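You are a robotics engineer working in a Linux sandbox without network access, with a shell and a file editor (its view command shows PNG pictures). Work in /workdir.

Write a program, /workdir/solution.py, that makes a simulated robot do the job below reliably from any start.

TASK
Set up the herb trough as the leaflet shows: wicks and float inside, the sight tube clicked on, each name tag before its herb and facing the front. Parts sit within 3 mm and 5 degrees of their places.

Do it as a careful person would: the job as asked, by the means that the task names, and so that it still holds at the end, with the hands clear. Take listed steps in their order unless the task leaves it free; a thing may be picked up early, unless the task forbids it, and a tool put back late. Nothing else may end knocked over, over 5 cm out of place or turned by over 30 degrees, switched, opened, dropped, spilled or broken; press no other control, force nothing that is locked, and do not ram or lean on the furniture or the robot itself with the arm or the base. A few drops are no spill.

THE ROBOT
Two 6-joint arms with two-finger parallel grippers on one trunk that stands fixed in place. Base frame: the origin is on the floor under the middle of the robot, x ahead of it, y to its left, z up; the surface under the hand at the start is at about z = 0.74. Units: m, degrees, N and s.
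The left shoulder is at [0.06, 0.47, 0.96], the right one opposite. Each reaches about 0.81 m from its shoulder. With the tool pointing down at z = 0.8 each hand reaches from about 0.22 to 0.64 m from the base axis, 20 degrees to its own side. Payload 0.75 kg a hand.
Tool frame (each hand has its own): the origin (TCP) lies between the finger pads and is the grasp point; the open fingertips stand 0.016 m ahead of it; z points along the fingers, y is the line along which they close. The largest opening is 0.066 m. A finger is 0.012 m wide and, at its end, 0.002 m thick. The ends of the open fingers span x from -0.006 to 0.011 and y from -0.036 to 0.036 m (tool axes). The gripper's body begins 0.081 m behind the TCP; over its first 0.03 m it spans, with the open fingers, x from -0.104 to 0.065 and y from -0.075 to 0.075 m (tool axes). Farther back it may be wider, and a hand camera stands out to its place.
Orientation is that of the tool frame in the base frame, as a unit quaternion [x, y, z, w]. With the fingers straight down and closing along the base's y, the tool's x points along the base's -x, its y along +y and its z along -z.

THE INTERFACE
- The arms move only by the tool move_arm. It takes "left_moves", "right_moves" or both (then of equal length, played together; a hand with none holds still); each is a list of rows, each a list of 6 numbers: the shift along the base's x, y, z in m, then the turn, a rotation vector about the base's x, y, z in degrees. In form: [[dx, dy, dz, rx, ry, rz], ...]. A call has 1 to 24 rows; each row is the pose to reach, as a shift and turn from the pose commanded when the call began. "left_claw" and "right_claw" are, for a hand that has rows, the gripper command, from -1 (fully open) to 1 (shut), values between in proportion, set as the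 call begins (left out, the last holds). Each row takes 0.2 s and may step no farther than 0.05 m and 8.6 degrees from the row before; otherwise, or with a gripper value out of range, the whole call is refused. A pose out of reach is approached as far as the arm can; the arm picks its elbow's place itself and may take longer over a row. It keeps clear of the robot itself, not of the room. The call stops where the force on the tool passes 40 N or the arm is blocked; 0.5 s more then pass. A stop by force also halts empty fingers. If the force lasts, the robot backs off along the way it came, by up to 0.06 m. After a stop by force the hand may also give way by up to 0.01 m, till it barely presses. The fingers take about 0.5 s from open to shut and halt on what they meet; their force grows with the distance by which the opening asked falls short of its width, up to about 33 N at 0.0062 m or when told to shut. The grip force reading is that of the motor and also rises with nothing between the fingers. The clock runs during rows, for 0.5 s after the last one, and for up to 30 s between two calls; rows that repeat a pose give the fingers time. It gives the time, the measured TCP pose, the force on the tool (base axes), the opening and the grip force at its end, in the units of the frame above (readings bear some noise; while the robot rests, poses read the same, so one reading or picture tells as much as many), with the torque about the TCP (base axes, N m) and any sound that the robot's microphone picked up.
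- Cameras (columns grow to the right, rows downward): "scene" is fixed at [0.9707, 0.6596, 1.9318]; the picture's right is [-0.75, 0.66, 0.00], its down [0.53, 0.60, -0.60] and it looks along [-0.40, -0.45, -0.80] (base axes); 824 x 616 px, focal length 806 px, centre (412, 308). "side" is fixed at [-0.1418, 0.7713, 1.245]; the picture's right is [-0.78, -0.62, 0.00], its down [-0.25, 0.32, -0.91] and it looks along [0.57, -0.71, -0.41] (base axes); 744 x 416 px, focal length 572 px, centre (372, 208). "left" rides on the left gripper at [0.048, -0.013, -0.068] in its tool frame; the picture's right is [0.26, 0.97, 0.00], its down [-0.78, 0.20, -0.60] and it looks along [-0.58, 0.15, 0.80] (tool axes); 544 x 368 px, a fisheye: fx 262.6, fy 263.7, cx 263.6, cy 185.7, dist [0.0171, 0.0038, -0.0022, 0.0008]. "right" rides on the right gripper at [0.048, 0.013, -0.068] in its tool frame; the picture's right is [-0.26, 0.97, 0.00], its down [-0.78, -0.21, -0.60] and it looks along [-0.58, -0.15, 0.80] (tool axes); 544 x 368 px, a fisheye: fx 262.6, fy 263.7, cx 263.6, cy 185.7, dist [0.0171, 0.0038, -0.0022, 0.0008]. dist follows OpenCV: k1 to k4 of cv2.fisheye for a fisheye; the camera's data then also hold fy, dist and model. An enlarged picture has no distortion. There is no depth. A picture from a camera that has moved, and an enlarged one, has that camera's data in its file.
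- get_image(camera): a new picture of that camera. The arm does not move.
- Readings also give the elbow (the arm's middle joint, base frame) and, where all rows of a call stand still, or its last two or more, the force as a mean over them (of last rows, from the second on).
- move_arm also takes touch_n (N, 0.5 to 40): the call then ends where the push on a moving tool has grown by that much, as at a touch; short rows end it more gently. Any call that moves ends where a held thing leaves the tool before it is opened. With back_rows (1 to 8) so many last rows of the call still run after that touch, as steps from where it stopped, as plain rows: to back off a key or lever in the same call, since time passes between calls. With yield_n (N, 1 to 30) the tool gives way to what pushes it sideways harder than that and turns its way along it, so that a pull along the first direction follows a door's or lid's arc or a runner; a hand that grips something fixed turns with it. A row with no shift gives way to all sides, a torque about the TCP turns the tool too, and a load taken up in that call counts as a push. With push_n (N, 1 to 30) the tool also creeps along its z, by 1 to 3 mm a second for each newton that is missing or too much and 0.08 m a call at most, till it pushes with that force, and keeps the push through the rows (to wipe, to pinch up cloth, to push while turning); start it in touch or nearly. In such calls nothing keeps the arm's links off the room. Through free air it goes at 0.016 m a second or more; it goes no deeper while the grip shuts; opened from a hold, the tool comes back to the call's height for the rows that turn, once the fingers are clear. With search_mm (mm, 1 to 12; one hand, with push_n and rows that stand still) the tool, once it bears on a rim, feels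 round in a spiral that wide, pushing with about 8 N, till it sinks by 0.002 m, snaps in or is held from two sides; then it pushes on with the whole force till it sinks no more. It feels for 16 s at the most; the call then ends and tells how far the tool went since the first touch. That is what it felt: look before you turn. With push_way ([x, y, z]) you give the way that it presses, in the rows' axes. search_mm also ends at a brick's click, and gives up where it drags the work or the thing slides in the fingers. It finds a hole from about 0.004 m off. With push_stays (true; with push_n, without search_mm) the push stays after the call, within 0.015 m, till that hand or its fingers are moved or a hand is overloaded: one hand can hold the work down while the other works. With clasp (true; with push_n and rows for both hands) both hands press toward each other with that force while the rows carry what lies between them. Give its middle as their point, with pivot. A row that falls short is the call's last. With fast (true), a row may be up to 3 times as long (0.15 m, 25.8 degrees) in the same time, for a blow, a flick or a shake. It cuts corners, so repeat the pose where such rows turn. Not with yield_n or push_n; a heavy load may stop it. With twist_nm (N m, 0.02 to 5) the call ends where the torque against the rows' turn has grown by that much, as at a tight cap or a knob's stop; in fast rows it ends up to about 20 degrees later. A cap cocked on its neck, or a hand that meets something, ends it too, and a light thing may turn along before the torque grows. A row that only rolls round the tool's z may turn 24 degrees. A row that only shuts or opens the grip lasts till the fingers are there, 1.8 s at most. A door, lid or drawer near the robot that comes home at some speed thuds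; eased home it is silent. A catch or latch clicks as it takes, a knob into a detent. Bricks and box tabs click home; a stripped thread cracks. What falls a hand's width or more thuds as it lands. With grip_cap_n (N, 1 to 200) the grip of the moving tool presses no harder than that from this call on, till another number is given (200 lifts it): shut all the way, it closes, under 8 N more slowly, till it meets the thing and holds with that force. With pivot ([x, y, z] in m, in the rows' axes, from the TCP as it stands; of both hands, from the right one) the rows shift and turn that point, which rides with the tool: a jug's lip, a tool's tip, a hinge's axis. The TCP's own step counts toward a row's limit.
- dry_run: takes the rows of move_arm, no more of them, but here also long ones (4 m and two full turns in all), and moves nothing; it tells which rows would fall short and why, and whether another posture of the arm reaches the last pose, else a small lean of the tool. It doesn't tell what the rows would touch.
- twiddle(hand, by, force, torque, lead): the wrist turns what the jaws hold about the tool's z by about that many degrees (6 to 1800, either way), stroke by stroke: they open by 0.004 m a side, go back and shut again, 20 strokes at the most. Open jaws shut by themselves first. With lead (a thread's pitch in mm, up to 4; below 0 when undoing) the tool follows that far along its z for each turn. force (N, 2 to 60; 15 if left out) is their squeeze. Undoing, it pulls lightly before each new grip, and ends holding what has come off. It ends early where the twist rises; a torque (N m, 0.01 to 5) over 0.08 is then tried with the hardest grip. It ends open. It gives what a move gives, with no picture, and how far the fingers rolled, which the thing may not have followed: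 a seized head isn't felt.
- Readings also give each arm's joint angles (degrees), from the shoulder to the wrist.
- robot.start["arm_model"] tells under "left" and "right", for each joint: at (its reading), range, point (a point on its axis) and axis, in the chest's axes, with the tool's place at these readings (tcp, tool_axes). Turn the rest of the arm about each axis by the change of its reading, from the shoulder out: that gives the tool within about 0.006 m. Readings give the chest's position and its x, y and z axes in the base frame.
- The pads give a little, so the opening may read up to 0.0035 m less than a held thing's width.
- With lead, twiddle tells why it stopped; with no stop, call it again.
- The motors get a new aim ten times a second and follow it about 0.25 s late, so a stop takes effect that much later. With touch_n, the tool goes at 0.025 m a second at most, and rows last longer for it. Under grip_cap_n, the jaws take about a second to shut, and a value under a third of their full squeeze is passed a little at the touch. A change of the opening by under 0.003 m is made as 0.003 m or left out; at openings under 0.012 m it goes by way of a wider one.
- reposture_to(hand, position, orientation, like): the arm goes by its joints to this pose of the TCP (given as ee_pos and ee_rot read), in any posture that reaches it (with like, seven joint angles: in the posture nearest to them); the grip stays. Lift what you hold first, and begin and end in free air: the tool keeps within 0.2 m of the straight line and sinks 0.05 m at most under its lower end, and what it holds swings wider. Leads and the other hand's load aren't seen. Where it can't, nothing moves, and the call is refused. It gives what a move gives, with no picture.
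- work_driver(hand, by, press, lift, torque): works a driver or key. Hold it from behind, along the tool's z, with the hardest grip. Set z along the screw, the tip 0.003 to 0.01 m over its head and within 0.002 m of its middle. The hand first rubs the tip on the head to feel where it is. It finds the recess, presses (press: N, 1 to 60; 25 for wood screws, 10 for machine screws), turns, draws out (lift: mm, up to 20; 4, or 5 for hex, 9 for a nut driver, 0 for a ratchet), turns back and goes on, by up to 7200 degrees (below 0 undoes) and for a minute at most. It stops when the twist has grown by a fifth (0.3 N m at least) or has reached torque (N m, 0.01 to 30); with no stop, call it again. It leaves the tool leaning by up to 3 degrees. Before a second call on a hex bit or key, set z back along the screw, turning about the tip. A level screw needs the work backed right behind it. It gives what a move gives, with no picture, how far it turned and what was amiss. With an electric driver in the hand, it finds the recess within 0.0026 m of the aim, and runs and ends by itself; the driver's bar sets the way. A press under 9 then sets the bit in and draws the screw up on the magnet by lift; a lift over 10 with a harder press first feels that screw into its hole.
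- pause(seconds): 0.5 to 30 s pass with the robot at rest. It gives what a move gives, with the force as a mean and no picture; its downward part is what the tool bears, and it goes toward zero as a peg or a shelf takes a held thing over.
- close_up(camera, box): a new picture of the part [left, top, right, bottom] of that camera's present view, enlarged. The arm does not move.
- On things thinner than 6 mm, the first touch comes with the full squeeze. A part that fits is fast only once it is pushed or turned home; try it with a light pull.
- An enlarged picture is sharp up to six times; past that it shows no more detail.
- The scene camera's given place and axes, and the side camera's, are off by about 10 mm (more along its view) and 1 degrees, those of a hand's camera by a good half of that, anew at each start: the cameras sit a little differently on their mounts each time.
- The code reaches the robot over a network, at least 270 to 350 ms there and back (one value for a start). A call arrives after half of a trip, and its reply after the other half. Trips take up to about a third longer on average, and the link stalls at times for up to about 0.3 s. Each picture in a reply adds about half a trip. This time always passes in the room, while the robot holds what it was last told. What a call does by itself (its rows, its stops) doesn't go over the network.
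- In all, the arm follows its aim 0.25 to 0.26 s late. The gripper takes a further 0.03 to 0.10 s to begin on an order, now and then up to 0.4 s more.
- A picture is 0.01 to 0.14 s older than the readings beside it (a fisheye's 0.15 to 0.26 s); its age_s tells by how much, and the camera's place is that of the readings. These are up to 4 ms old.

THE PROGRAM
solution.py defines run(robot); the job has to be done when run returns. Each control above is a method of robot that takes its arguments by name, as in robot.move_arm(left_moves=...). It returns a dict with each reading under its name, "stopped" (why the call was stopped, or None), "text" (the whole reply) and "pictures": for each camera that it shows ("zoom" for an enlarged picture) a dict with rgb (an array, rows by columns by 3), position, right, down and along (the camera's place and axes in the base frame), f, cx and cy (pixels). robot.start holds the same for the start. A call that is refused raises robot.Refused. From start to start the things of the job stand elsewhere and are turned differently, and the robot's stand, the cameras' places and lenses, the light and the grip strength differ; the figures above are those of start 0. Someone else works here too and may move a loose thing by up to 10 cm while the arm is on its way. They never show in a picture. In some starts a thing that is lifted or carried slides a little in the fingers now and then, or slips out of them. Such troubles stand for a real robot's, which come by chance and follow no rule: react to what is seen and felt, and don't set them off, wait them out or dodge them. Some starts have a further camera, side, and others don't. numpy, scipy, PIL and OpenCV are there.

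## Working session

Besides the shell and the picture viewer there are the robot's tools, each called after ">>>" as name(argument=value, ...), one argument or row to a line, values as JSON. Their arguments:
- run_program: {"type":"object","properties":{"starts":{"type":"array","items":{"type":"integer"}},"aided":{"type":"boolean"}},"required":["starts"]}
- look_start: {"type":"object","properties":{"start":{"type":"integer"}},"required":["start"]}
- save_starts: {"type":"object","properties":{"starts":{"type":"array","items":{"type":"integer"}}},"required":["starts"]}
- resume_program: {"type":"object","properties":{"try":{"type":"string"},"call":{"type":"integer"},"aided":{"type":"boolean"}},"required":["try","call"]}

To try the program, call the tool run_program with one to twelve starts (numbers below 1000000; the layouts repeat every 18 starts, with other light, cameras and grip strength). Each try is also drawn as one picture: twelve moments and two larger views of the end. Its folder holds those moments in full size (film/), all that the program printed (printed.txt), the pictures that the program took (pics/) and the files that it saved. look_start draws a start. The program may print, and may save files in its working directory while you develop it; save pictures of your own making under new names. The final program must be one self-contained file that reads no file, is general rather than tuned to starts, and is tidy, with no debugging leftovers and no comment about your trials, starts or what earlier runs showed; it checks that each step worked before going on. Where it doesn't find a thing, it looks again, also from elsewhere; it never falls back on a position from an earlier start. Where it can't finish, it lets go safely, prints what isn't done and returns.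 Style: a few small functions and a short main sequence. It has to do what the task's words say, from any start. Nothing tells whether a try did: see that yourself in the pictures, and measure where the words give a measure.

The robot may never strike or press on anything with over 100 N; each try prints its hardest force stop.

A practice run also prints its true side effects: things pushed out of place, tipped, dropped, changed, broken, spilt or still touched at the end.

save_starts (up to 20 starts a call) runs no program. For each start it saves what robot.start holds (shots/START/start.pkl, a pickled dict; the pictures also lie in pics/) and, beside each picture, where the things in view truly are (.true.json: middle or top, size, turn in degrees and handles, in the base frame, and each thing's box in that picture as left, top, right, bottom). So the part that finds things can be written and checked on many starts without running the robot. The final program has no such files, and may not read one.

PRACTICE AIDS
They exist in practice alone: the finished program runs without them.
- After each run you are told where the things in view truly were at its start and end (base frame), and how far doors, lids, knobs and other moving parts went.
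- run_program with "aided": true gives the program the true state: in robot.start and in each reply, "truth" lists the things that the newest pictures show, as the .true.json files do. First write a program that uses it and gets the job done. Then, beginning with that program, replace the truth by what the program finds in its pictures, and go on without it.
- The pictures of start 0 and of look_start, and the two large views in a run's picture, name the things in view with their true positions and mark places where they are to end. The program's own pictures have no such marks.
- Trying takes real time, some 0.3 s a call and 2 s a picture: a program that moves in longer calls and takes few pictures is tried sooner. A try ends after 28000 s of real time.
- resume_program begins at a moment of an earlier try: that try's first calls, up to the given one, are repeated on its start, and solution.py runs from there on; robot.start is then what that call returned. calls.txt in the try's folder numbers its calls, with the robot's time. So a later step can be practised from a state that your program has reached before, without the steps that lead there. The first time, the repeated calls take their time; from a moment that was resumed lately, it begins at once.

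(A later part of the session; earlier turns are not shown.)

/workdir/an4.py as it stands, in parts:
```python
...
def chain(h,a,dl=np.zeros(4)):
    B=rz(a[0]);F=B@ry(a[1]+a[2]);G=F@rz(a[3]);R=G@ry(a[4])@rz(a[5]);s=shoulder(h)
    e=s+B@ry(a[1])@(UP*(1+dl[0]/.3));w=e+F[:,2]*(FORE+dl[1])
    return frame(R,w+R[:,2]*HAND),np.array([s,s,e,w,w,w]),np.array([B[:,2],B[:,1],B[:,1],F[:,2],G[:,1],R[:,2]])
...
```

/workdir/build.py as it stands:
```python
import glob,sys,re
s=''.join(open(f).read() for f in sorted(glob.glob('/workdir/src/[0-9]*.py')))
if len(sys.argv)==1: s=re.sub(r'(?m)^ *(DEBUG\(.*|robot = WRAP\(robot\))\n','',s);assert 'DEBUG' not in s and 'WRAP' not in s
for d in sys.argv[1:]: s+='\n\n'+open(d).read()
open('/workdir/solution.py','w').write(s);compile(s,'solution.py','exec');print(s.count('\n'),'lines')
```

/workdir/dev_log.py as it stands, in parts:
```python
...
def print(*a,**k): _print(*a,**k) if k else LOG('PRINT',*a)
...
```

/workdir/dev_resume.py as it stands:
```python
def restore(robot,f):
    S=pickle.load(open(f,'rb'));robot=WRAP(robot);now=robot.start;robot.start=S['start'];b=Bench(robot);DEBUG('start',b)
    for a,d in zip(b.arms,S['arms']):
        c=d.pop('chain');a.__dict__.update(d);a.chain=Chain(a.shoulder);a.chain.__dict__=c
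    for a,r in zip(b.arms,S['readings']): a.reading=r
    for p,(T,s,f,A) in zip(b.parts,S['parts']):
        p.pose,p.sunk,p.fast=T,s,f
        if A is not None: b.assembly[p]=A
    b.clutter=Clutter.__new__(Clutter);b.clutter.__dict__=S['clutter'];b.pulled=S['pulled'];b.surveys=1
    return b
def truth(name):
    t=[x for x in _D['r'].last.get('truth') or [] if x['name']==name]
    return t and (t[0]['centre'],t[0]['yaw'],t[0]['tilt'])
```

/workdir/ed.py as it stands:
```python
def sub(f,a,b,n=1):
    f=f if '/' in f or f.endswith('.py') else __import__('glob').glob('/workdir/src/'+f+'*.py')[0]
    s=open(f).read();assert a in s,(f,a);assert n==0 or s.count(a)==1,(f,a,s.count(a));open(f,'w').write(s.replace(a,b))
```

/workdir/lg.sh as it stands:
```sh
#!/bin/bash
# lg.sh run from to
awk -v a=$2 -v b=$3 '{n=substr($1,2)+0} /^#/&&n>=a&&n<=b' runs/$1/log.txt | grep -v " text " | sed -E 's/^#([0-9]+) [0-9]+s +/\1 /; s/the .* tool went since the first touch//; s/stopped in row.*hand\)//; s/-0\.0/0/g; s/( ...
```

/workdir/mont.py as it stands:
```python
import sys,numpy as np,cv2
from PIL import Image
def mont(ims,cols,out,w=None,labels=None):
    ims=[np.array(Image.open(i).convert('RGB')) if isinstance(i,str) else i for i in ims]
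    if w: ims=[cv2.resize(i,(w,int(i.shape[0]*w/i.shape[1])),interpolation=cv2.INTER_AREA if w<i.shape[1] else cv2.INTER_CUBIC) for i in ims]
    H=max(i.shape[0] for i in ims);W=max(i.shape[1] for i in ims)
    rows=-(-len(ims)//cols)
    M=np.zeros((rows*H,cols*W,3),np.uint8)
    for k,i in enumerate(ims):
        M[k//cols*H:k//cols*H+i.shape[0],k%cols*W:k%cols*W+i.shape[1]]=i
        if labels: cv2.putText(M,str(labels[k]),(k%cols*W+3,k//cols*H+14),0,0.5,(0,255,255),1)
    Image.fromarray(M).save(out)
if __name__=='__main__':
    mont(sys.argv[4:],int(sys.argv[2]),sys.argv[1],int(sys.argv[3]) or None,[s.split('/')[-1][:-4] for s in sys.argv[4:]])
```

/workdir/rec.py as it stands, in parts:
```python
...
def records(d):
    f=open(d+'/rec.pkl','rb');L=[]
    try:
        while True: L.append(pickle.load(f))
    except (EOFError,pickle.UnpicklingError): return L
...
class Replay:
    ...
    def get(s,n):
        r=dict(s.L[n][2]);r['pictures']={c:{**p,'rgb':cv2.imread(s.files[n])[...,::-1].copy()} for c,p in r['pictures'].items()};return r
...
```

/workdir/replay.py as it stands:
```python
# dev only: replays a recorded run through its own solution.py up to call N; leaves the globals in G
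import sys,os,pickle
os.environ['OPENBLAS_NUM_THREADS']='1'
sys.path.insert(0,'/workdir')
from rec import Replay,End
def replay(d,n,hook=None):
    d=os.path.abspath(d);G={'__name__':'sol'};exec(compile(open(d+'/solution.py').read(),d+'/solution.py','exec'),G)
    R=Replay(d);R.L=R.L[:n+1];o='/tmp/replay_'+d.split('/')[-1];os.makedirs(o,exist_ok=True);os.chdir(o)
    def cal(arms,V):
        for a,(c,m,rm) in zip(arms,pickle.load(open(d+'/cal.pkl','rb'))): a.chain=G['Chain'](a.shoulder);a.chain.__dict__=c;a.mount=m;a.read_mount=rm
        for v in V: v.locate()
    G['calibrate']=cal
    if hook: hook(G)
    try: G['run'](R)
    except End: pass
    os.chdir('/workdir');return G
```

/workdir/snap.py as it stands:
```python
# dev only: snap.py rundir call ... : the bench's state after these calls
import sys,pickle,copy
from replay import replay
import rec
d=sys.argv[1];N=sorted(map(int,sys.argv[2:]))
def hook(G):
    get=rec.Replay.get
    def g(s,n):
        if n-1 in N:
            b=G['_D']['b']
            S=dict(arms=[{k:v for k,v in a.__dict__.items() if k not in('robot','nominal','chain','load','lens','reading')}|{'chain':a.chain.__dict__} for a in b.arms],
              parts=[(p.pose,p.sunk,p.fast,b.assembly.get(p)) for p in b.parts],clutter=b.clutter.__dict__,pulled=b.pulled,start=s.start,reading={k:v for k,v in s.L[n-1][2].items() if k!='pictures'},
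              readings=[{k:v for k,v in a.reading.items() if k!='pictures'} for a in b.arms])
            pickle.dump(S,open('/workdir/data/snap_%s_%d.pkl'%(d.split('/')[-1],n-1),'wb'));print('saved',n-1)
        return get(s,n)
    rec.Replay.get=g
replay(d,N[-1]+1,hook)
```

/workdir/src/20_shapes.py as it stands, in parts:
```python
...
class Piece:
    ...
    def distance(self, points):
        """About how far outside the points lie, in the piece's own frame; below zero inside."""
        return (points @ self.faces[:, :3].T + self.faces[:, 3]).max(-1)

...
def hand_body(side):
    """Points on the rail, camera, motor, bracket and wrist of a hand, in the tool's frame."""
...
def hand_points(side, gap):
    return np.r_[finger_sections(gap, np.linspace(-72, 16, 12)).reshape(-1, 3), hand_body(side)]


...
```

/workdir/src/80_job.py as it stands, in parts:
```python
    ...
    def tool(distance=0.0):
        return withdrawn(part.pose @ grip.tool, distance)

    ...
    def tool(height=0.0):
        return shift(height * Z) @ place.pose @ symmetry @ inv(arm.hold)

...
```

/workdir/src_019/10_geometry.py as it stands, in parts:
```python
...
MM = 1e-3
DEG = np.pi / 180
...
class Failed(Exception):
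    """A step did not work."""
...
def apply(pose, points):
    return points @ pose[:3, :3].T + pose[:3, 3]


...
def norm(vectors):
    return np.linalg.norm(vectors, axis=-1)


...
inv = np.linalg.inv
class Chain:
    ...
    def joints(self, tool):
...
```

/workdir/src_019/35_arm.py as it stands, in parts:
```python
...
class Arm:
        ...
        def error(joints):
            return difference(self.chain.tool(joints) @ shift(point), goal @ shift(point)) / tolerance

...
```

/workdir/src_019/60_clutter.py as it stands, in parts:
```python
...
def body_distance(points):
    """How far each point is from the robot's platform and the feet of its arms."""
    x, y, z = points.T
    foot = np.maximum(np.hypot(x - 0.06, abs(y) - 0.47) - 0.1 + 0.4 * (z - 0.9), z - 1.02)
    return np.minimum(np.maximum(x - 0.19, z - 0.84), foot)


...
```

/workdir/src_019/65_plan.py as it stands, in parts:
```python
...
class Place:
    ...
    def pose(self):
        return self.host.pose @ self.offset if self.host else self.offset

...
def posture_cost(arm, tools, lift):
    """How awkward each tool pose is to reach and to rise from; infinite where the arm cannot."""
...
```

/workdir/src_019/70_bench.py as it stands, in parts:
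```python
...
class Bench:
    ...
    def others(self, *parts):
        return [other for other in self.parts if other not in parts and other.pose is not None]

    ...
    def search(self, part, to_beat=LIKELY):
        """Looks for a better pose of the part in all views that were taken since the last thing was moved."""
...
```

```bash
cd /workdir && cat tr.py; python3 tr.py runs/019_start83 374 470 "chives pot" | head -50; ./lg.sh 019_start113 0 800 170 | grep -E "basil pot|PRINT" | head -30; python3 tr.py runs/019_start113 0 800 "basil pot" | head
```

```text
import sys
from rec import records
L=records(sys.argv[1]);last={}
for n in range(int(sys.argv[2]),min(len(L),int(sys.argv[3]))):
    for name in sys.argv[4:]:
        t=[(x['centre'],x.get('yaw'),x.get('tilt')) for x in L[n][2].get('truth') or [] if x['name'].endswith(name)]
        if t and t!=last.get(name): print(n,name,*t);last[name]=t
374 chives pot ([0.456, -0.582, 0.797], -53.0, 0)
375 chives pot ([0.455, -0.582, 0.826], -52.0, 0)
377 chives pot ([0.506, -0.613, 0.769], -7.0, 94)
378 chives pot ([0.506, -0.611, 0.769], -10.0, 90)
410 chives pot ([0.506, -0.611, 0.769], -9.0, 90)
411 chives pot ([0.506, -0.61, 0.776], -10.0, 91)
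413 chives pot ([0.292, -0.492, 0.981], -157.0, 94)
414 chives pot ([0.326, -0.534, 0.777], 180.0, 90)
416 chives pot ([0.327, -0.533, 0.769], 179.0, 89)
418 chives pot ([0.328, -0.533, 0.769], 178.0, 89)
419 chives pot ([0.348, -0.428, 0.962], -65.0, 103)
420 chives pot ([0.506, -0.611, 0.777], -10.0, 91)
422 chives pot ([0.508, -0.61, 0.769], -10.0, 90)
424 chives pot ([0.511, -0.611, 0.769], -10.0, 90)
427 chives pot ([0.512, -0.611, 0.769], -11.0, 90)
431 chives pot ([0.513, -0.611, 0.769], -11.0, 90)
432 chives pot ([0.515, -0.612, 0.769], -10.0, 90)
433 chives pot ([0.515, -0.613, 0.769], -10.0, 90)
434 chives pot ([0.516, -0.614, 0.769], -10.0, 90)
435 chives pot ([0.518, -0.614, 0.769], -10.0, 90)
459 chives pot ([0.507, -0.612, 0.797], -10.0, 90)
461 chives pot ([0.298, -0.401, 0.994], 131.0, 119)
462 chives pot ([0.327, -0.531, 0.799], -179.0, 90)
464 chives pot ([0.328, -0.532, 0.785], -179.0, 91)
466 chives pot ([0.327, -0.53, 0.773], -178.0, 91)
467 chives pot ([0.329, -0.531, 0.771], -178.0, 91)
468 chives pot ([0.329, -0.532, 0.769], 178.0, 89)
469 chives pot ([0.328, -0.532, 0.769], 178.0, 89)
60 find basil pot .70 ([0.694, 068, .769], 'lying')
74 confirm basil pot 3 .65 (1.2 .1 -1.9|2.1 -.4 1.3)
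74 find basil pot .67 ([0.694, 068, .769], 'lying')
81 confirm basil pot 3 .72 (-.2 .2 .6|-.7 .1 -.3)
307 plan basil pot inf
325 plan basil pot inf
343 plan basil pot inf
343 PRINT Trying again: the basil pot seems out of reach.
409 find basil pot .67 ([0.693, 068, .769], 'lying')
416 confirm basil pot 3 .68 (.3 -.6 .0|-.1 .1 .0)
416 find basil pot .66 ([0.694, 068, .769], 'lying')
423 confirm basil pot 3 .78 (.9 .4 -1.1|1.5 -.3 1.1)
430 plan basil pot inf
430 PRINT Trying again: the basil pot seems out of reach.
493 find basil pot .67 ([0.694, 068, .768], 'lying')
500 confirm basil pot 3 .74 (.6 .1 -.6|.9 -.1 .7)
500 find basil pot .68 ([0.694, 068, .769], 'lying')
507 confirm basil pot 3 .70 (-.3 -.3 .0|.4 .1 -.3)
514 plan basil pot 7.3 r w48 l50/e49>l50/e82 [0.348, .087, .77] l w58 l-49/e122>l39/e56 [0.484, .101, .777]
517 confirm basil pot 1 .62 (.0 -1.8 -.2|-.5 .4 1.3)
527 hold basil pot 1 .69 (-1.3 .2 3.3|.9 4.9 .7)
529 hold basil pot 1 .00 (.0 .0 0|.0 .0 0)
531 hold basil pot 1 .51 (.2 .2 -5.3|-.4 3.6 -.1)
538 confirm basil pot 1 .62 (-7.0 6.7 .3|.1 0 .0)
547 confirm basil pot 3 .78 (-.5 .9 -.1|-.3 .5 -1.0)
547 plan basil pot 1.9 l w58 l-50/e124>l39/e56 [0.484, .101, .777]
550 confirm basil pot 1 .84 (.3 -.1 .0|.2 -.1 0)
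555 hold basil pot 1 .93 (1.2 .1 -.1|-.1 0 -.1)
558 hold basil pot 1 .80 (-.8 .1 .7|0 -.4 .1)
560 hold basil pot 1 .84 (-.1 .0 .2|.0 -.1 0)
0 basil pot ([0.696, -0.068, 0.769], -18.0, 90)
525 basil pot ([0.696, -0.067, 0.769], -21.0, 89)
526 basil pot ([0.686, -0.066, 0.783], -10.0, 98)
528 basil pot ([0.348, 0.14, 0.792], 4.0, 94)
530 basil pot ([0.35, 0.14, 0.781], 4.0, 94)
532 basil pot ([0.35, 0.146, 0.771], 0.0, 90)
533 basil pot ([0.351, 0.147, 0.771], -1.0, 90)
534 basil pot ([0.352, 0.148, 0.77], -3.0, 88)
536 basil pot ([0.344, 0.149, 0.769], -2.0, 89)
537 basil pot ([0.343, 0.15, 0.769], -1.0, 90)
```

```bash
cd /workdir && python3 - <<'E'
from rec import records
import numpy as np
L=records('runs/019_start83')
for n in range(405,436):
    r=L[n][2]
    if L[n][0]=='move_arm': print(n,np.round(r['right_ee_pos'],3),r['right_finger_gap'],np.round(r['right_contact_force']),(r['stopped'] or '')[:60])
E
ls runs/019_start83/dbg | grep -E "^4[012]"; python3 mont.py v/a.png 3 500 runs/019_start83/dbg/405_confirm_chivespot.jpg runs/019_start83/dbg/412_hold_chivespot.jpg runs/019_start83/dbg/415_hold_chivespot.jpg
```

```text
406 [ 0.509 -0.599  0.806] 0.0659 [ 0. -0. -1.] 
407 [ 0.506 -0.601  0.781] 0.0659 [1. 0. 3.] 
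408 [ 0.508 -0.602  0.776] 0.0659 [-5. -0.  2.] 
409 [ 0.506 -0.599  0.776] 0.0659 [-1.  0. -1.] 
410 [ 0.508 -0.599  0.775] 0.0566 [ 4. -1. -0.] 
411 [ 0.508 -0.598  0.802] 0.0515 [-0. -0. -6.] 
413 [ 0.297 -0.502  1.01 ] 0.0515 [-4.  1. -2.] 
414 [ 0.328 -0.549  0.805] 0.0515 [2. 0. 3.] 
416 [ 0.329 -0.548  0.796] 0.0515 [-3. -1. 16.] 
418 [ 0.33  -0.549  0.796] 0.0515 [-2.  2.  2.] stopped in row 2 (right hand): the force on the tool passed 
419 [ 0.353 -0.422  0.992] 0.0515 [-5. -0. -3.] 
420 [ 0.509 -0.6    0.803] 0.0515 [-8.  3.  1.] 
422 [ 0.51  -0.598  0.794] 0.0515 [ 0. -1.  6.] 
424 [ 0.513 -0.6    0.793] 0.0515 [-3.  1. 21.] 
425 [ 0.513 -0.6    0.793] 0.0515 [-6.  1. 27.] 
426 [ 0.513 -0.6    0.793] 0.0515 [-1.  1. 31.] 
427 [ 0.513 -0.6    0.793] 0.0515 [-9.  2. 32.] 
428 [ 0.514 -0.6    0.793] 0.0515 [-6.  2. 35.] 
429 [ 0.514 -0.6    0.793] 0.0515 [-11.   1.  36.] 
430 [ 0.514 -0.6    0.793] 0.0515 [-10.   1.  38.] 
431 [ 0.514 -0.6    0.794] 0.0515 [0. 1. 4.] stopped in row 2 (right hand): the force on the tool passed 
432 [ 0.516 -0.601  0.794] 0.0515 [-0.  1. 13.] 
433 [ 0.516 -0.601  0.794] 0.0515 [-3.  2. 20.] 
434 [ 0.517 -0.602  0.794] 0.0515 [ 2. -0.  4.] 
435 [ 0.518 -0.601  0.794] 0.0616 [0. 1. 1.] 
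402_confirm_chivespot.jpg
402_confirm_deck.jpg
405_confirm_chivespot.jpg
412_hold_chivespot.jpg
415_hold_chivespot.jpg
417_hold_chivespot.jpg
421_hold_chivespot.jpg
423_hold_chivespot.jpg
```

View /workdir/v/a.png

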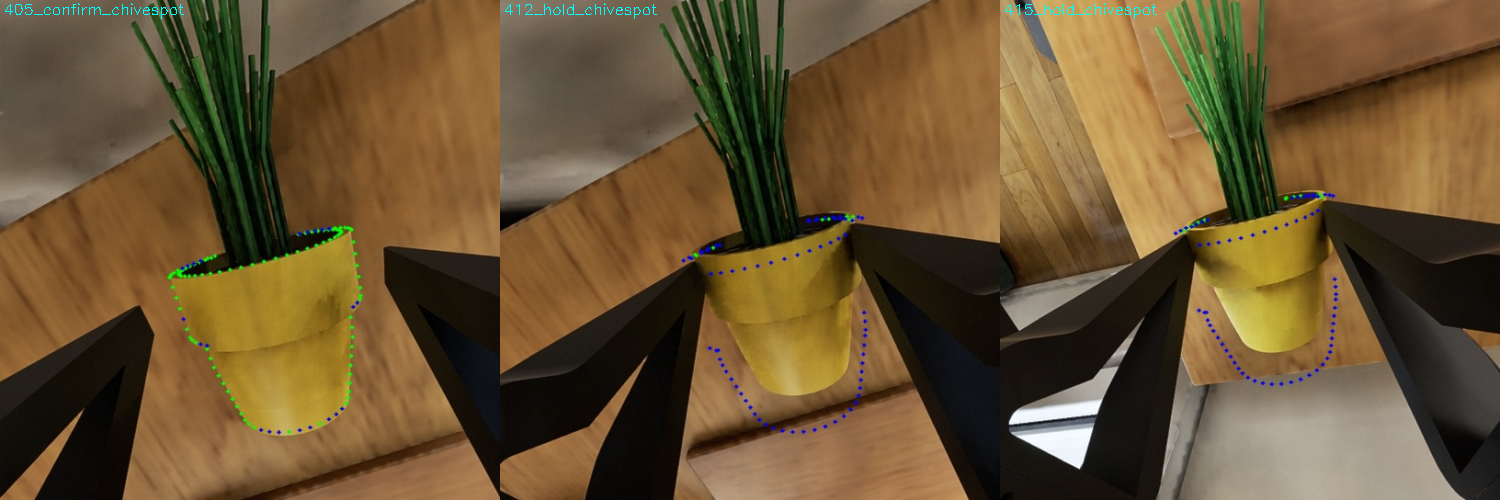

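```bash
cd /workdir && python3 - <<'E'
from ed import sub
sub('80','''    part, start, hold = arm.load, arm.tool, arm.hold
''','''    part, start, hold, gap = arm.load, arm.tool, arm.hold, arm.gap
''')
sub('80','''            raise Failed('the deck swings in the fingers')
''','''            raise Failed('the deck swings in the fingers')
        if not seen and gap - arm.gap > 2.5 * MM:
            raise Failed(f'the {part.name} slides in the fingers')
''')
sub('35','''            if abs(error(now)).max() < 1:
''','''            if abs(error(now)).max() < 1 or self.reading[self.name + '_contact_force'][2] > 15:
''')
E
python3 snap.py runs/019_start113 307 343; cat t_why.py | head -40
```

```text
saved 307
saved 343
from t_hard import *
s,name=sys.argv[1].split(':');s=int(s);arms,V,P,C=setup(s)
p=[p for p in P if p.name.startswith(name) and not p.upright][0];O=[o for o in P if o is not p];print(s,p.name,p.pose[:3,3],p.pose[:3,2])
G=list(p.grips)
if isinstance(p,Pot): A=[*range(-145,-80,5),*range(85,150,5)];G=grips((0,0,24),50,A)+grips((0,0,46),58,A)
L=[];floor=apply(p.pose,p.skin)[:,2].min();print('floor',floor)
for a in arms:
  for g in G:
    T=p.pose@p.symmetries@g.tool;c=posture_cost(a,T,.03);H=hand_points(a.side,g.opening);w=np.clip((16*MM-H[:,2])/8,MM,10*MM)
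    own=min(pc.distance(apply(g.tool,hand_body(a.side))).min() for pc in p.solids)
    for t,cc in zip(T,c):
        if np.isfinite(cc):
            pts=apply(t,H);d={'floor':pts[:,2]-floor,'clut':C.distance(pts),'body':body_distance(pts)}
            for o in O:
                if norm(o.pose[:3,3]-t[:3,3])<.3: d[o.name]=np.min([pc.distance(apply(inv(o.pose),pts)) for pc in o.solids],0)
            d={k:round(float((v-.45*w).min()/MM),1) for k,v in d.items()};d['own']=round(own/MM-4)
            L.append((sum(min(v,0) for k,v in d.items() if k!='trough')+.1*min(0,d.get('trough',0)),a.name[0],int(g.width/MM),'lean%d'%(np.arccos(-t[2,2])/DEG),'ytilt%d'%(np.arcsin(t[2,1])/DEG),'gl%d'%(np.arccos(-g.tool[2,2])/DEG),'c%.1f'%cc,{k:v for k,v in d.items() if v<0}))
L.sort(key=lambda l:-l[0]);print(len(L));[print('  ',*l[1:]) for l in L[:7]]
```

```bash
cd /workdir && cat > t_snap.py <<'E'
import sys,os,glob,pickle
os.environ['OPENBLAS_NUM_THREADS']='1'
exec(''.join(open(f).read() for f in sorted(glob.glob('/workdir/src/[0-9]*.py')))+open('/workdir/dev_log.py').read()+open('/workdir/dev_resume.py').read())
print=_print
class Fake: n=0;t=0;start=None
os.makedirs('/tmp/ts',exist_ok=True);os.chdir('/tmp/ts')
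def load(name): return restore(Fake(),'/workdir/data/snap_%s.pkl'%name)
def why(b,p,G,O,n=10):
  C=b.clutter;L=[];floor=apply(p.pose,p.skin)[:,2].min()
  for a in b.arms:
    for g in G:
      T=p.pose@p.symmetries@g.tool;c=posture_cost(a,T,.03);H=hand_points(a.side,g.opening);w=np.clip((16*MM-H[:,2])/8,MM,10*MM)
      own=min(pc.distance(apply(g.tool,hand_body(a.side))).min() for pc in p.solids)
      for t,cc in zip(T,c):
        if np.isfinite(cc):
            pts=apply(t,H);d={'floor':pts[:,2]-floor,'clut':C.distance(pts),'body':body_distance(pts)}
            for o in O:
                if norm(o.pose[:3,3]-t[:3,3])<.3: d[o.name]=np.min([pc.distance(apply(inv(o.pose),pts)) for pc in o.solids],0)
            d={k:round(float((v-.45*w).min()/MM),1) for k,v in d.items()};d['own']=round(own/MM-4)
            L.append((sum(min(v,0) for k,v in d.items())-.01*cc,a.name[0],int(g.width/MM),'lean%d'%(np.arccos(-t[2,2])/DEG),'ytilt%d'%(np.arcsin(t[2,1])/DEG),'gl%d'%(np.arccos(-g.tool[2,2])/DEG),'e%d'%(a.chain.joints(t)[2]/DEG),'c%.1f'%cc,{k:v for k,v in d.items() if v<0}))
  L.sort(key=lambda l:-l[0]);print(len(L));[print('  ',*l[1:]) for l in L[:n]]
E
cat > t_113.py <<'E'
exec(open('/workdir/t_snap.py').read())
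for n in (307,343):
    b=load('019_start113_%d'%n);p=b.pots[0];print(p.pose[:3,3],p.pose[:3,2],b.trough.pose[:3,3],b.pulled,[x.name for x in b.assembly])
    why(b,p,p.grips,b.others(p))
E
python3 t_113.py; ./lg.sh 019_start113 300 345 170 | grep -E "plan|room"
```

```text
[ 0.67422753 -0.12105148  0.77097567] [ 0.34393274  0.93817275 -0.03927045] [ 0.55016948 -0.0059864   0.74032789] 0.0 ['trough', 'deck', 'float', 'sight tube', 'wick', 'wick', 'wick']
27
   r 48 lean62 ytilt-29 gl150 e56 c1.2 {'trough': -6.2, 'deck': -7.3, 'float': -0.3}
   r 48 lean57 ytilt-29 gl145 e56 c1.1 {'trough': -6.3, 'deck': -10.3, 'float': -1.7}
   r 48 lean53 ytilt-29 gl140 e55 c1.1 {'trough': -6.1, 'deck': -9.1, 'float': -4.3, 'sight tube': -1.7}
   r 48 lean53 ytilt29 gl140 e56 c1.1 {'trough': -6.5, 'deck': -7.9, 'basil tag': -4.6, 'float': -3.6}
   r 48 lean49 ytilt29 gl135 e54 c1.1 {'trough': -5.3, 'deck': -8.2, 'basil tag': -5.1, 'float': -1.6, 'sight tube': -4.4}
   r 48 lean49 ytilt-29 gl135 e53 c1.1 {'trough': -6.0, 'deck': -9.0, 'float': -4.4, 'sight tube': -6.1}
   r 48 lean58 ytilt39 gl140 e61 c1.8 {'trough': -6.4, 'deck': -4.2, 'basil tag': -6.1, 'float': -4.2, 'sight tube': -5.1}
   r 48 lean57 ytilt29 gl145 e56 c1.1 {'floor': -5.4, 'trough': -6.3, 'deck': -7.4, 'basil tag': -6.4, 'float': -0.6}
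   r 48 lean44 ytilt-39 gl115 e45 c1.3 {'trough': -5.5, 'deck': -8.8, 'float': -4.2, 'sight tube': -7.7}
   r 48 lean46 ytilt-39 gl119 e50 c1.1 {'trough': -4.6, 'deck': -7.8, 'float': -2.8, 'sight tube': -11.4}
307 plan basil pot inf
307 room [inf, inf, inf, 10.3] .075 ['chives pot']
307 plan chives pot 1.0 r w58 l0/e81>l0/e108 [0.456, -.48, .74]
325 plan basil pot inf
325 room [inf, inf, inf, 10.3] .075 []
325 plan deck 1.7 l w51 l29/e50>l29/e74 [0.477, 006, .798]
343 plan basil pot inf
343 room [inf] 0 []Traceback (most recent call last):
  File "/workdir/t_113.py", line 3, in <module>
    b=load('019_start113_%d'%n);p=b.pots[0];print(p.pose[:3,3],p.pose[:3,2],b.trough.pose[:3,3],b.pulled,[x.name for x in b.assembly])
                                                  ~~~~~~^^^^^^
TypeError: 'NoneType' object is not subscriptable
```

```bash
cd /workdir && cat > t_113.py <<'E'
exec(open('/workdir/t_snap.py').read())
P=load('019_start113_307').pots[0].pose
b=load('019_start113_343');p=b.pots[0];p.pose=P;print(p.pose[:3,3],p.pose[:3,2],b.trough.pose[:3,3],b.pulled,[x.name for x in b.assembly])
why(b,p,p.grips,b.others(p))
E
python3 t_113.py; python3 tr.py runs/019_start113 0 800 "herb trough" | sed -n '1p;$p'; python3 tr.py runs/019_start113 325 345 "herb trough"; python3 mont.py v/a.png 2 700 runs/019_start113/pics/000_scene.png runs/019_start113/dbg/517_confirm_basilpot.jpg
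```

```text
[ 0.67422753 -0.12105148  0.77097567] [ 0.34393274  0.93817275 -0.03927045] [4.81422079e-01 2.60091723e-04 7.40244610e-01] 0.075 ['trough', 'deck', 'float', 'sight tube', 'wick', 'wick', 'wick']
27
   r 48 lean62 ytilt-29 gl150 e56 c1.2 {'trough': -0.3}
   r 48 lean57 ytilt-29 gl145 e56 c1.1 {'trough': -2.5}
   r 48 lean53 ytilt-29 gl140 e55 c1.1 {'trough': -3.3, 'deck': -0.5}
   r 48 lean46 ytilt-29 gl130 e51 c1.0 {'trough': -2.5, 'deck': -1.7}
   r 48 lean53 ytilt29 gl140 e56 c1.1 {'trough': -0.4, 'basil tag': -4.6}
   r 48 lean49 ytilt-29 gl135 e53 c1.1 {'trough': -2.6, 'deck': -2.9}
   r 48 lean42 ytilt-29 gl125 e46 c0.9 {'trough': -3.9, 'deck': -2.1}
   r 48 lean58 ytilt39 gl140 e61 c1.8 {'trough': -1.7, 'basil tag': -6.1}
   r 48 lean56 ytilt49 gl125 e61 c2.1 {'trough': -4.7, 'basil tag': -1.1, 'sight tube': -2.3}
   r 48 lean42 ytilt29 gl125 e47 c0.9 {'trough': -3.3, 'deck': -3.2, 'basil tag': -3.2}
0 herb trough ([0.54, -0.004, 0.777], -87.0, 0)
784 herb trough ([0.544, 0.007, 0.777], -82.0, 0)
325 herb trough ([0.553, -0.006, 0.777], -84.0, 0)
332 herb trough ([0.554, -0.006, 0.777], -84.0, 0)
333 herb trough ([0.487, 0.0, 0.777], -83.0, 0)
334 herb trough ([0.486, 0.0, 0.777], -83.0, 0)
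```

View /workdir/v/a.png

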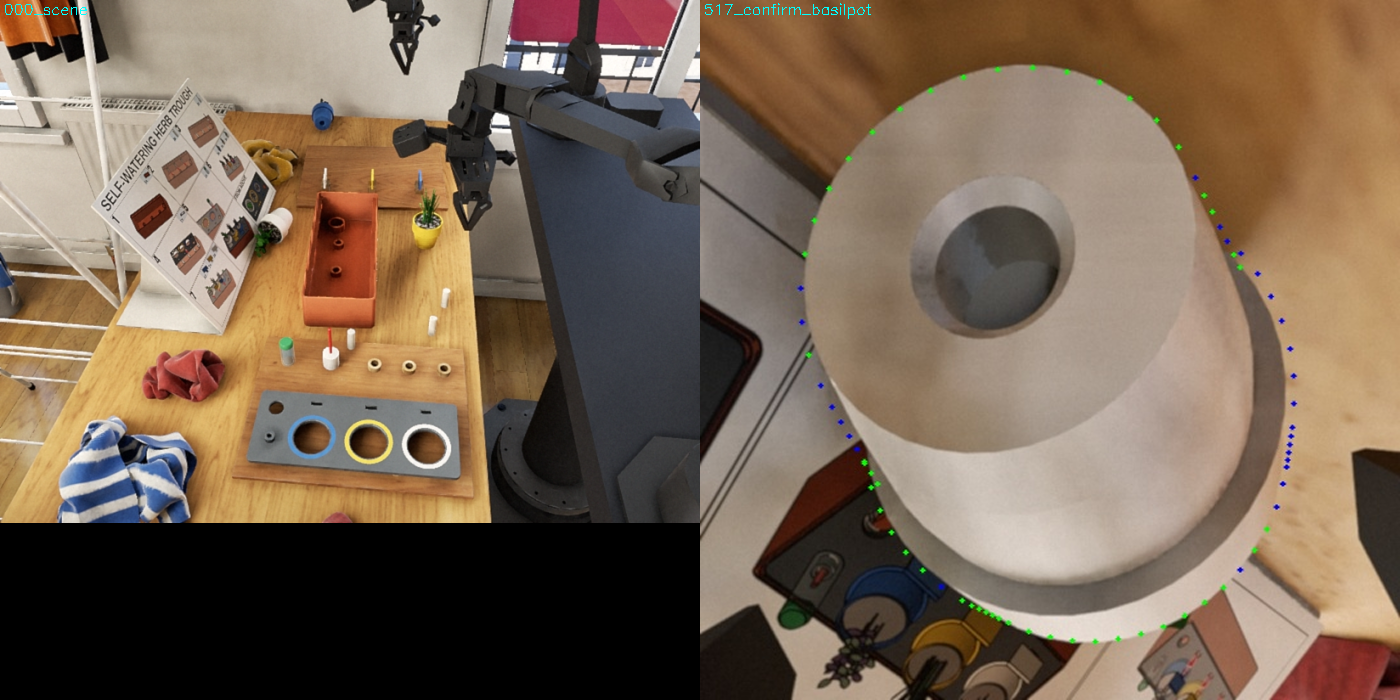

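```bash
cd /workdir && python3 - <<'E'
from ed import sub
sub('80','''for distance in (0, 0.03, 0.045, 0.075) if bench.pulled + distance < 0.08]''','''for distance in (0, 0.03, 0.045, 0.085) if bench.pulled + distance < 0.12]''')
E
./lg.sh 019_start107 395 500 150 | grep -v confirm | head -70; echo; ./lg.sh 019_start122 358 400 150; python3 tr.py runs/019_start122 358 400 "sight tube"
```

```text
396 hold sight tube 1 .80 (.2 0 .1|.1 .4 .0)
404 above (0 -.7 9.8|.8 .1 .4) [5. 1. 2.]
406 down (1.0 -.6 9.2|.2 -.6 .2) [-6. -6. 14.] 4.0 8.0
413 above (-.5 -.4 13.5|-.2 .5 .4) [-. -1.  .]
416 down (3.1 -.7 9.1|.2 -1.0 .2) [ . -1. 12.] .5 4.3 8.0
417 feel : [0035, 0045, 0001]
417 down (.6 -4.5 9.1|1.3 -2.0 .2) [-3. -3. 11.]
418 feel : [0027, 0037, 0075] : it sank and bears again, or is held from two sides; the commanded pose is now the measured one
418 down (-3.0 -9.2 1.6|-.3 -1.3 .2) [4. 2. 1.]
420 hold sight tube 1 .82 (.2 0 -.5|.1 1.0 0)
422 hold sight tube 1 .79 (.1 .0 -.1|.0 .7 .0)
424 above (-.2 -.2 10.6|.3 -.2 .3) [0. 2. .]
426 down (1.8 1.0 8.9|.5 -.7 .2) [-6. -4.  9.] 3.3 7.4
431 above (.6 -.3 14.7|-.1 -.3 .2) [ 3.  . -.]
435 down (2.4 1.0 1.6|.2 -.6 .2) [-2. -2.  7.] -1.1 -1.9 1.1 4.6
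436 down (3.1 1.9 1.3|.4 -.7 .1) [-5. -2. 15.]
437 down (3.4 1.9 1.1|.4 -1.1 .1) [-5. -3. 23.]
438 feel : [0033, 0043, 0001]
438 down (-1.7 -4.0 1.0|-1.5 1.4 -.5) [-2. -3. 11.]
439 feel : [0035, 0039, 0001]
439 down (-5.2 -7.8 1.0|-1.6 1.5 -.3) [-4. -3. 11.]
442 hold sight tube 1 .82 (-.9 -.1 .7|.1 -.6 0)
444 hold sight tube 1 .82 (-.1 -.1 .5|.1 -.1 -.1)
451 above (-1.6 1.0 2.3|-.4 -.3 .2) [-3. -4.  5.]
453 down (.7 3.6 1.8|.0 -.3 .1) [-7. -9. 15.] 2.1 4.8
457 holds sight tube (-.9 2.4 2.6|1.8 -.6 -.5)
457 PRINT Trying again: the sight tube does not go into its place.
475 plan sight tube 1.0 r w22 l-4/e57>l-5/e57 [0.526, -.146, .813]
482 at (-.1 -.3 -.4|.3 .0 -.2) [0. 3. 2.]
483 grip gap 20.5 33.6
485 hold sight tube 1 .95 (-.1 .3 -.3|-.2 .1 0)
487 hold sight tube 1 .95 (.0 .1 .1|-.2 .1 0)
489 hold sight tube 1 .95 (-.1 .0 .2|-.1 .1 0)
492 above (-.6 -.4 9.6|.3 .2 0) [2. 2. .]
494 down (-.3 -1.0 7.7|.1 -.4 .4) [-2. -2. 12.] 2.7 6.4
497 above (-.6 .3 12.4|.1 .2 -.2) [-6. -4. -2.]

358 confirm trough 1 .87 (.1 -1.1 -.1|.0 .0 -.3)
358 confirm deck 1 .98 (.1 .8 .4|-.1 .3 -.2)
358 holds deck (-.8 .2 .4|-.3 -.1 -.2)
358 holds deck (-.8 .2 .4|-.3 -.1 -.2)
358 plan sight tube 2.0 l w22 l9/e51>l10/e73 [0.294, 006, .74] r w22 l0/e72>l0/e83 [0.468, -.223, .814]
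360 confirm sight tube 1 .97 (-.2 .1 .1|0 0 -1.0)
372 at (.7 .6 1.9|.1 -.1 -.1) [ 9. -7. -2.]
373 grip gap .0 26.1
373 PRINT Trying again: the sight tube was missed.
383 confirm deck 3 .98 (.7 .0 -.6|.1 -.5 .2)
383 confirm deck 3 .99 (.1 0 -.1|.0 -.2 .0)
390 confirm deck 3 .97 (-.2 .8 -.1|0 .0 .0)
390 confirm sight tube 3 .00 (.0 .0 .0|.0 .0 .0)
390 find sight tube .89 ([0.574, .168, .76], 'lying')
396 confirm deck 3 .00 (.0 .0 .0|.0 .0 .0)
396 confirm sight tube 3 .99 (-.1 .1 .2|-.9 -1.3 .1)
396 plan sight tube 4.7 l w22 l40/e47>l-49/e105 [0.294, .03, .74] r w22 l0/e59>l0/e85 [0.468, -.222, .813]
396 room [4.7] 0 []
398 confirm sight tube 1 .92 (-.2 .2 .2|.2 -.2 0)
358 sight tube ([0.562, 0.13, 0.774], 88.0, 0)
359 sight tube ([0.562, 0.13, 0.774], 87.0, 0)
361 sight tube ([0.577, 0.163, 0.76], 154.0, 90)
```

```bash
cd /workdir && cat > tb.py <<'E'
import sys,re,numpy as np
from rec import records
for d in sys.argv[1:]:
    L=records('runs/'+d);on=False;print('==',d)
    for l in open(f'runs/{d}/log.txt'):
        if ' plan ' in l: on=' plan sight' in l and l.count(' w22')==1
        if on and l[0]=='#' and not re.search('confirm|room|find|hold |grip| at ',l):
            n=int(l.split()[0][1:]);T={x['name']:x for x in L[n][2].get('truth') or []};D,R=T.get('sight tube'),T.get('gauge float')
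            t='' if not(D and R) else '   T %s t%d f%d'%([round(1e3*(a-b)) for a,b in zip(D['centre'],R['centre'][:2]+[.838])],D['tilt'],R['tilt'])
            s=re.sub(r'the .* tool went since the first touch| cpu.*|: it sank.*','',' '.join(l.split()[2:])).replace('-0.0','0').replace('0.0 ','0 ')
            print(n,s[:90]+t)
E
python3 tb.py 019_start107; for d in runs/019_*; do echo $d $(python3 tb.py ${d#runs/} | grep -c " down") $(python3 tb.py ${d#runs/} | grep -c " feel"); done
```

```text
== 019_start107
357 plan sight tube 1.0 r w22 l9/e66>l10/e53 [0.546, -0.13, 0.813]   T [-170, 133, -73] t0 f1
378 above (0.7 -0.7 9.9|0.2 -0.3 0.0) [6. 4. 0.]   T [0, 0, 8] t1 f0
380 down (2.9 0.9 9.3|0.6 -0.8 0.1) [2. 1. 9.] 3.8 8.0   T [2, 1, 8] t2 f0
387 above (1.6 0.9 13.4|0 -0.4 0.1) [9. 6. 2.]   T [3, 3, 12] t2 f0
390 down (3.1 3.0 9.1|0.5 -0.9 0.2) [3. 1. 8.] -0.2 3.7 8.0   T [3, 5, 8] t2 f0
391 feel : [0.0063, 0.0008, 0078] stopped in row 3 (right hand)   T [8, 5, 2] t22 f0
391 down (10.5 4.5 1.4|1.3 -2.6 0.2) [-6. -5. -0.]   T [8, 5, 2] t22 f0
392 feel : [0035, 0033, 0013]   T [11, 4, 2] t30 f0
392 down (11.4 3.8 -0.3|3.4 -5.0 1.1) [11. 10. 9.]   T [11, 4, 2] t30 f0
404 above (0 -0.7 9.8|0.8 0.1 0.4) [5. 1. 2.]   T [-2, -8, 9] t14 f3
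406 down (1.0 -0.6 9.2|0.2 -0.6 0.2) [-6. -6. 14.] 4.0 8.0   T [-1, -8, 9] t13 f3
413 above (-0.5 -0.4 13.5|-0.2 0.5 0.4) [-0. -1. 0.]   T [-3, -8, 13] t14 f2
416 down (3.1 -0.7 9.1|0.2 -1.0 0.2) [ 0. -1. 12.] 0.5 4.3 8.0   T [-1, -8, 9] t13 f3
417 feel : [0035, 0045, 0001]   T [-4, -13, 9] t11 f0
417 down (0.6 -4.5 9.1|1.3 -2.0 0.2) [-3. -3. 11.]   T [-4, -13, 9] t11 f0
418 feel : [0027, 0037, 0075] stopped in row 3 (right hand)   T [-5, -14, 2] t14 f0
418 down (-3.0 -9.2 1.6|-0.3 -1.3 0.2) [4. 2. 1.]   T [-5, -14, 2] t14 f0
424 above (-0.2 -0.2 10.6|0.3 -0.2 0.3) [0. 2. 0.]   T [2, 1, 10] t13 f0
426 down (1.8 1.0 8.9|0.5 -0.7 0.2) [-6. -4. 9.] 3.3 7.4   T [4, 2, 9] t13 f0
431 above (0.6 -0.3 14.7|-0.1 -0.3 0.2) [ 3. 0. -0.]   T [3, 1, 15] t13 f0
435 down (2.4 1.0 1.6|0.2 -0.6 0.2) [-2. -2. 7.] -1.1 -1.9 1.1 4.6   T [5, 3, 2] t13 f0
436 down (3.1 1.9 1.3|0.4 -0.7 0.1) [-5. -2. 15.]   T [5, 2, 1] t13 f1
437 down (3.4 1.9 1.1|0.4 -1.1 0.1) [-5. -3. 23.]   T [5, 2, 1] t12 f1
438 feel : [0033, 0043, 0001]   T [3, 0, 1] t12 f1
438 down (-1.7 -4.0 1.0|-1.5 1.4 -0.5) [-2. -3. 11.]   T [3, 0, 1] t12 f1
439 feel : [0035, 0039, 0001]   T [3, 0, 1] t12 f1
439 down (-5.2 -7.8 1.0|-1.6 1.5 -0.3) [-4. -3. 11.]   T [3, 0, 1] t12 f1
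451 above (-1.6 1.0 2.3|-0.4 -0.3 0.2) [-3. -4. 5.]   T [-150, 150, -71] t11 f0
453 down (0.7 3.6 1.8|0 -0.3 0.1) [-7. -9. 15.] 2.1 4.8   T [-148, 152, -71] t14 f0
457 holds sight tube (-0.9 2.4 2.6|1.8 -0.6 -0.5)   T [-152, 149, -72] t3 f0
457 PRINT Trying again: the sight tube does not go into its place.   T [-152, 149, -72] t3 f0
475 plan sight tube 1.0 r w22 l-4/e57>l-5/e57 [0.526, -0.146, 0.813]   T [-153, 150, -73] t0 f0
492 above (-0.6 -0.4 9.6|0.3 0.2 0) [2. 2. 0.]   T [-3, 0, 9] t1 f0
494 down (-0.3 -1.0 7.7|0.1 -0.4 0.4) [-2. -2. 12.] 2.7 6.4   T [-3, -1, 8] t2 f0
497 above (-0.6 0.3 12.4|0.1 0.2 -0.2) [-6. -4. -2.]   T [-3, 1, 12] t2 f0
501 down (2.1 0.1 1.0|-0.1 -0.4 0.0) [4. 3. 9.] -0.6 0 0.7 4.0   T [-1, 1, 1] t1 f0
502 down (2.6 -0.2 0.0|-0.2 -0.5 0.2) [-7. -4. 17.] heard: snap   T [-1, 0, 0] t0 f0
506 holds sight tube (0.1 0.8 0.3|0 0 -0.4)   T [-1, 0, 0] t0 f0
506 holds sight tube (0.1 0.8 0.3|0 0 -0.4)   T [-1, 0, 0] t0 f0
runs/019_start100 5 2
runs/019_start104 1 0
runs/019_start107 18 6
runs/019_start113 2 0
runs/019_start122 2 0
runs/019_start74 6 2
runs/019_start79 5 1
runs/019_start82 1 0
runs/019_start83 2 0
runs/019_start84 6 2
runs/019_start85 0 0
runs/019_start95 3 0
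```

```bash
cd /workdir && python3 build.py dev_log.py && cat par.sh && time ./par.sh fake.py runs/016_start46 runs/016_start50:3 2>&1 | tail -12 | cut -c1-250
```

```text
1830 lines
#!/bin/bash
# par.sh script args... : runs the script on each arg, two at a time
s=$1; shift; printf '%s\n' "$@" | xargs -P2 -n1 timeout 500 python3 $s 2>&1
{'The trough stands nearer to the robot than it did.': 1, 'The herb trough is set up.': 1}
{'[slip] wick': 1, 'Trying again: the wick slipped from the fingers.': 1, '[slip] basil tag': 1, 'Trying again: the basil tag slipped from the fingers.': 1, '[slip] chives tag': 1, 'Trying again: the chives tag slipped from the fingers.': 1, 'The tro
real	1m33.920s
user	2m29.482s
sys	0m1.265s
```

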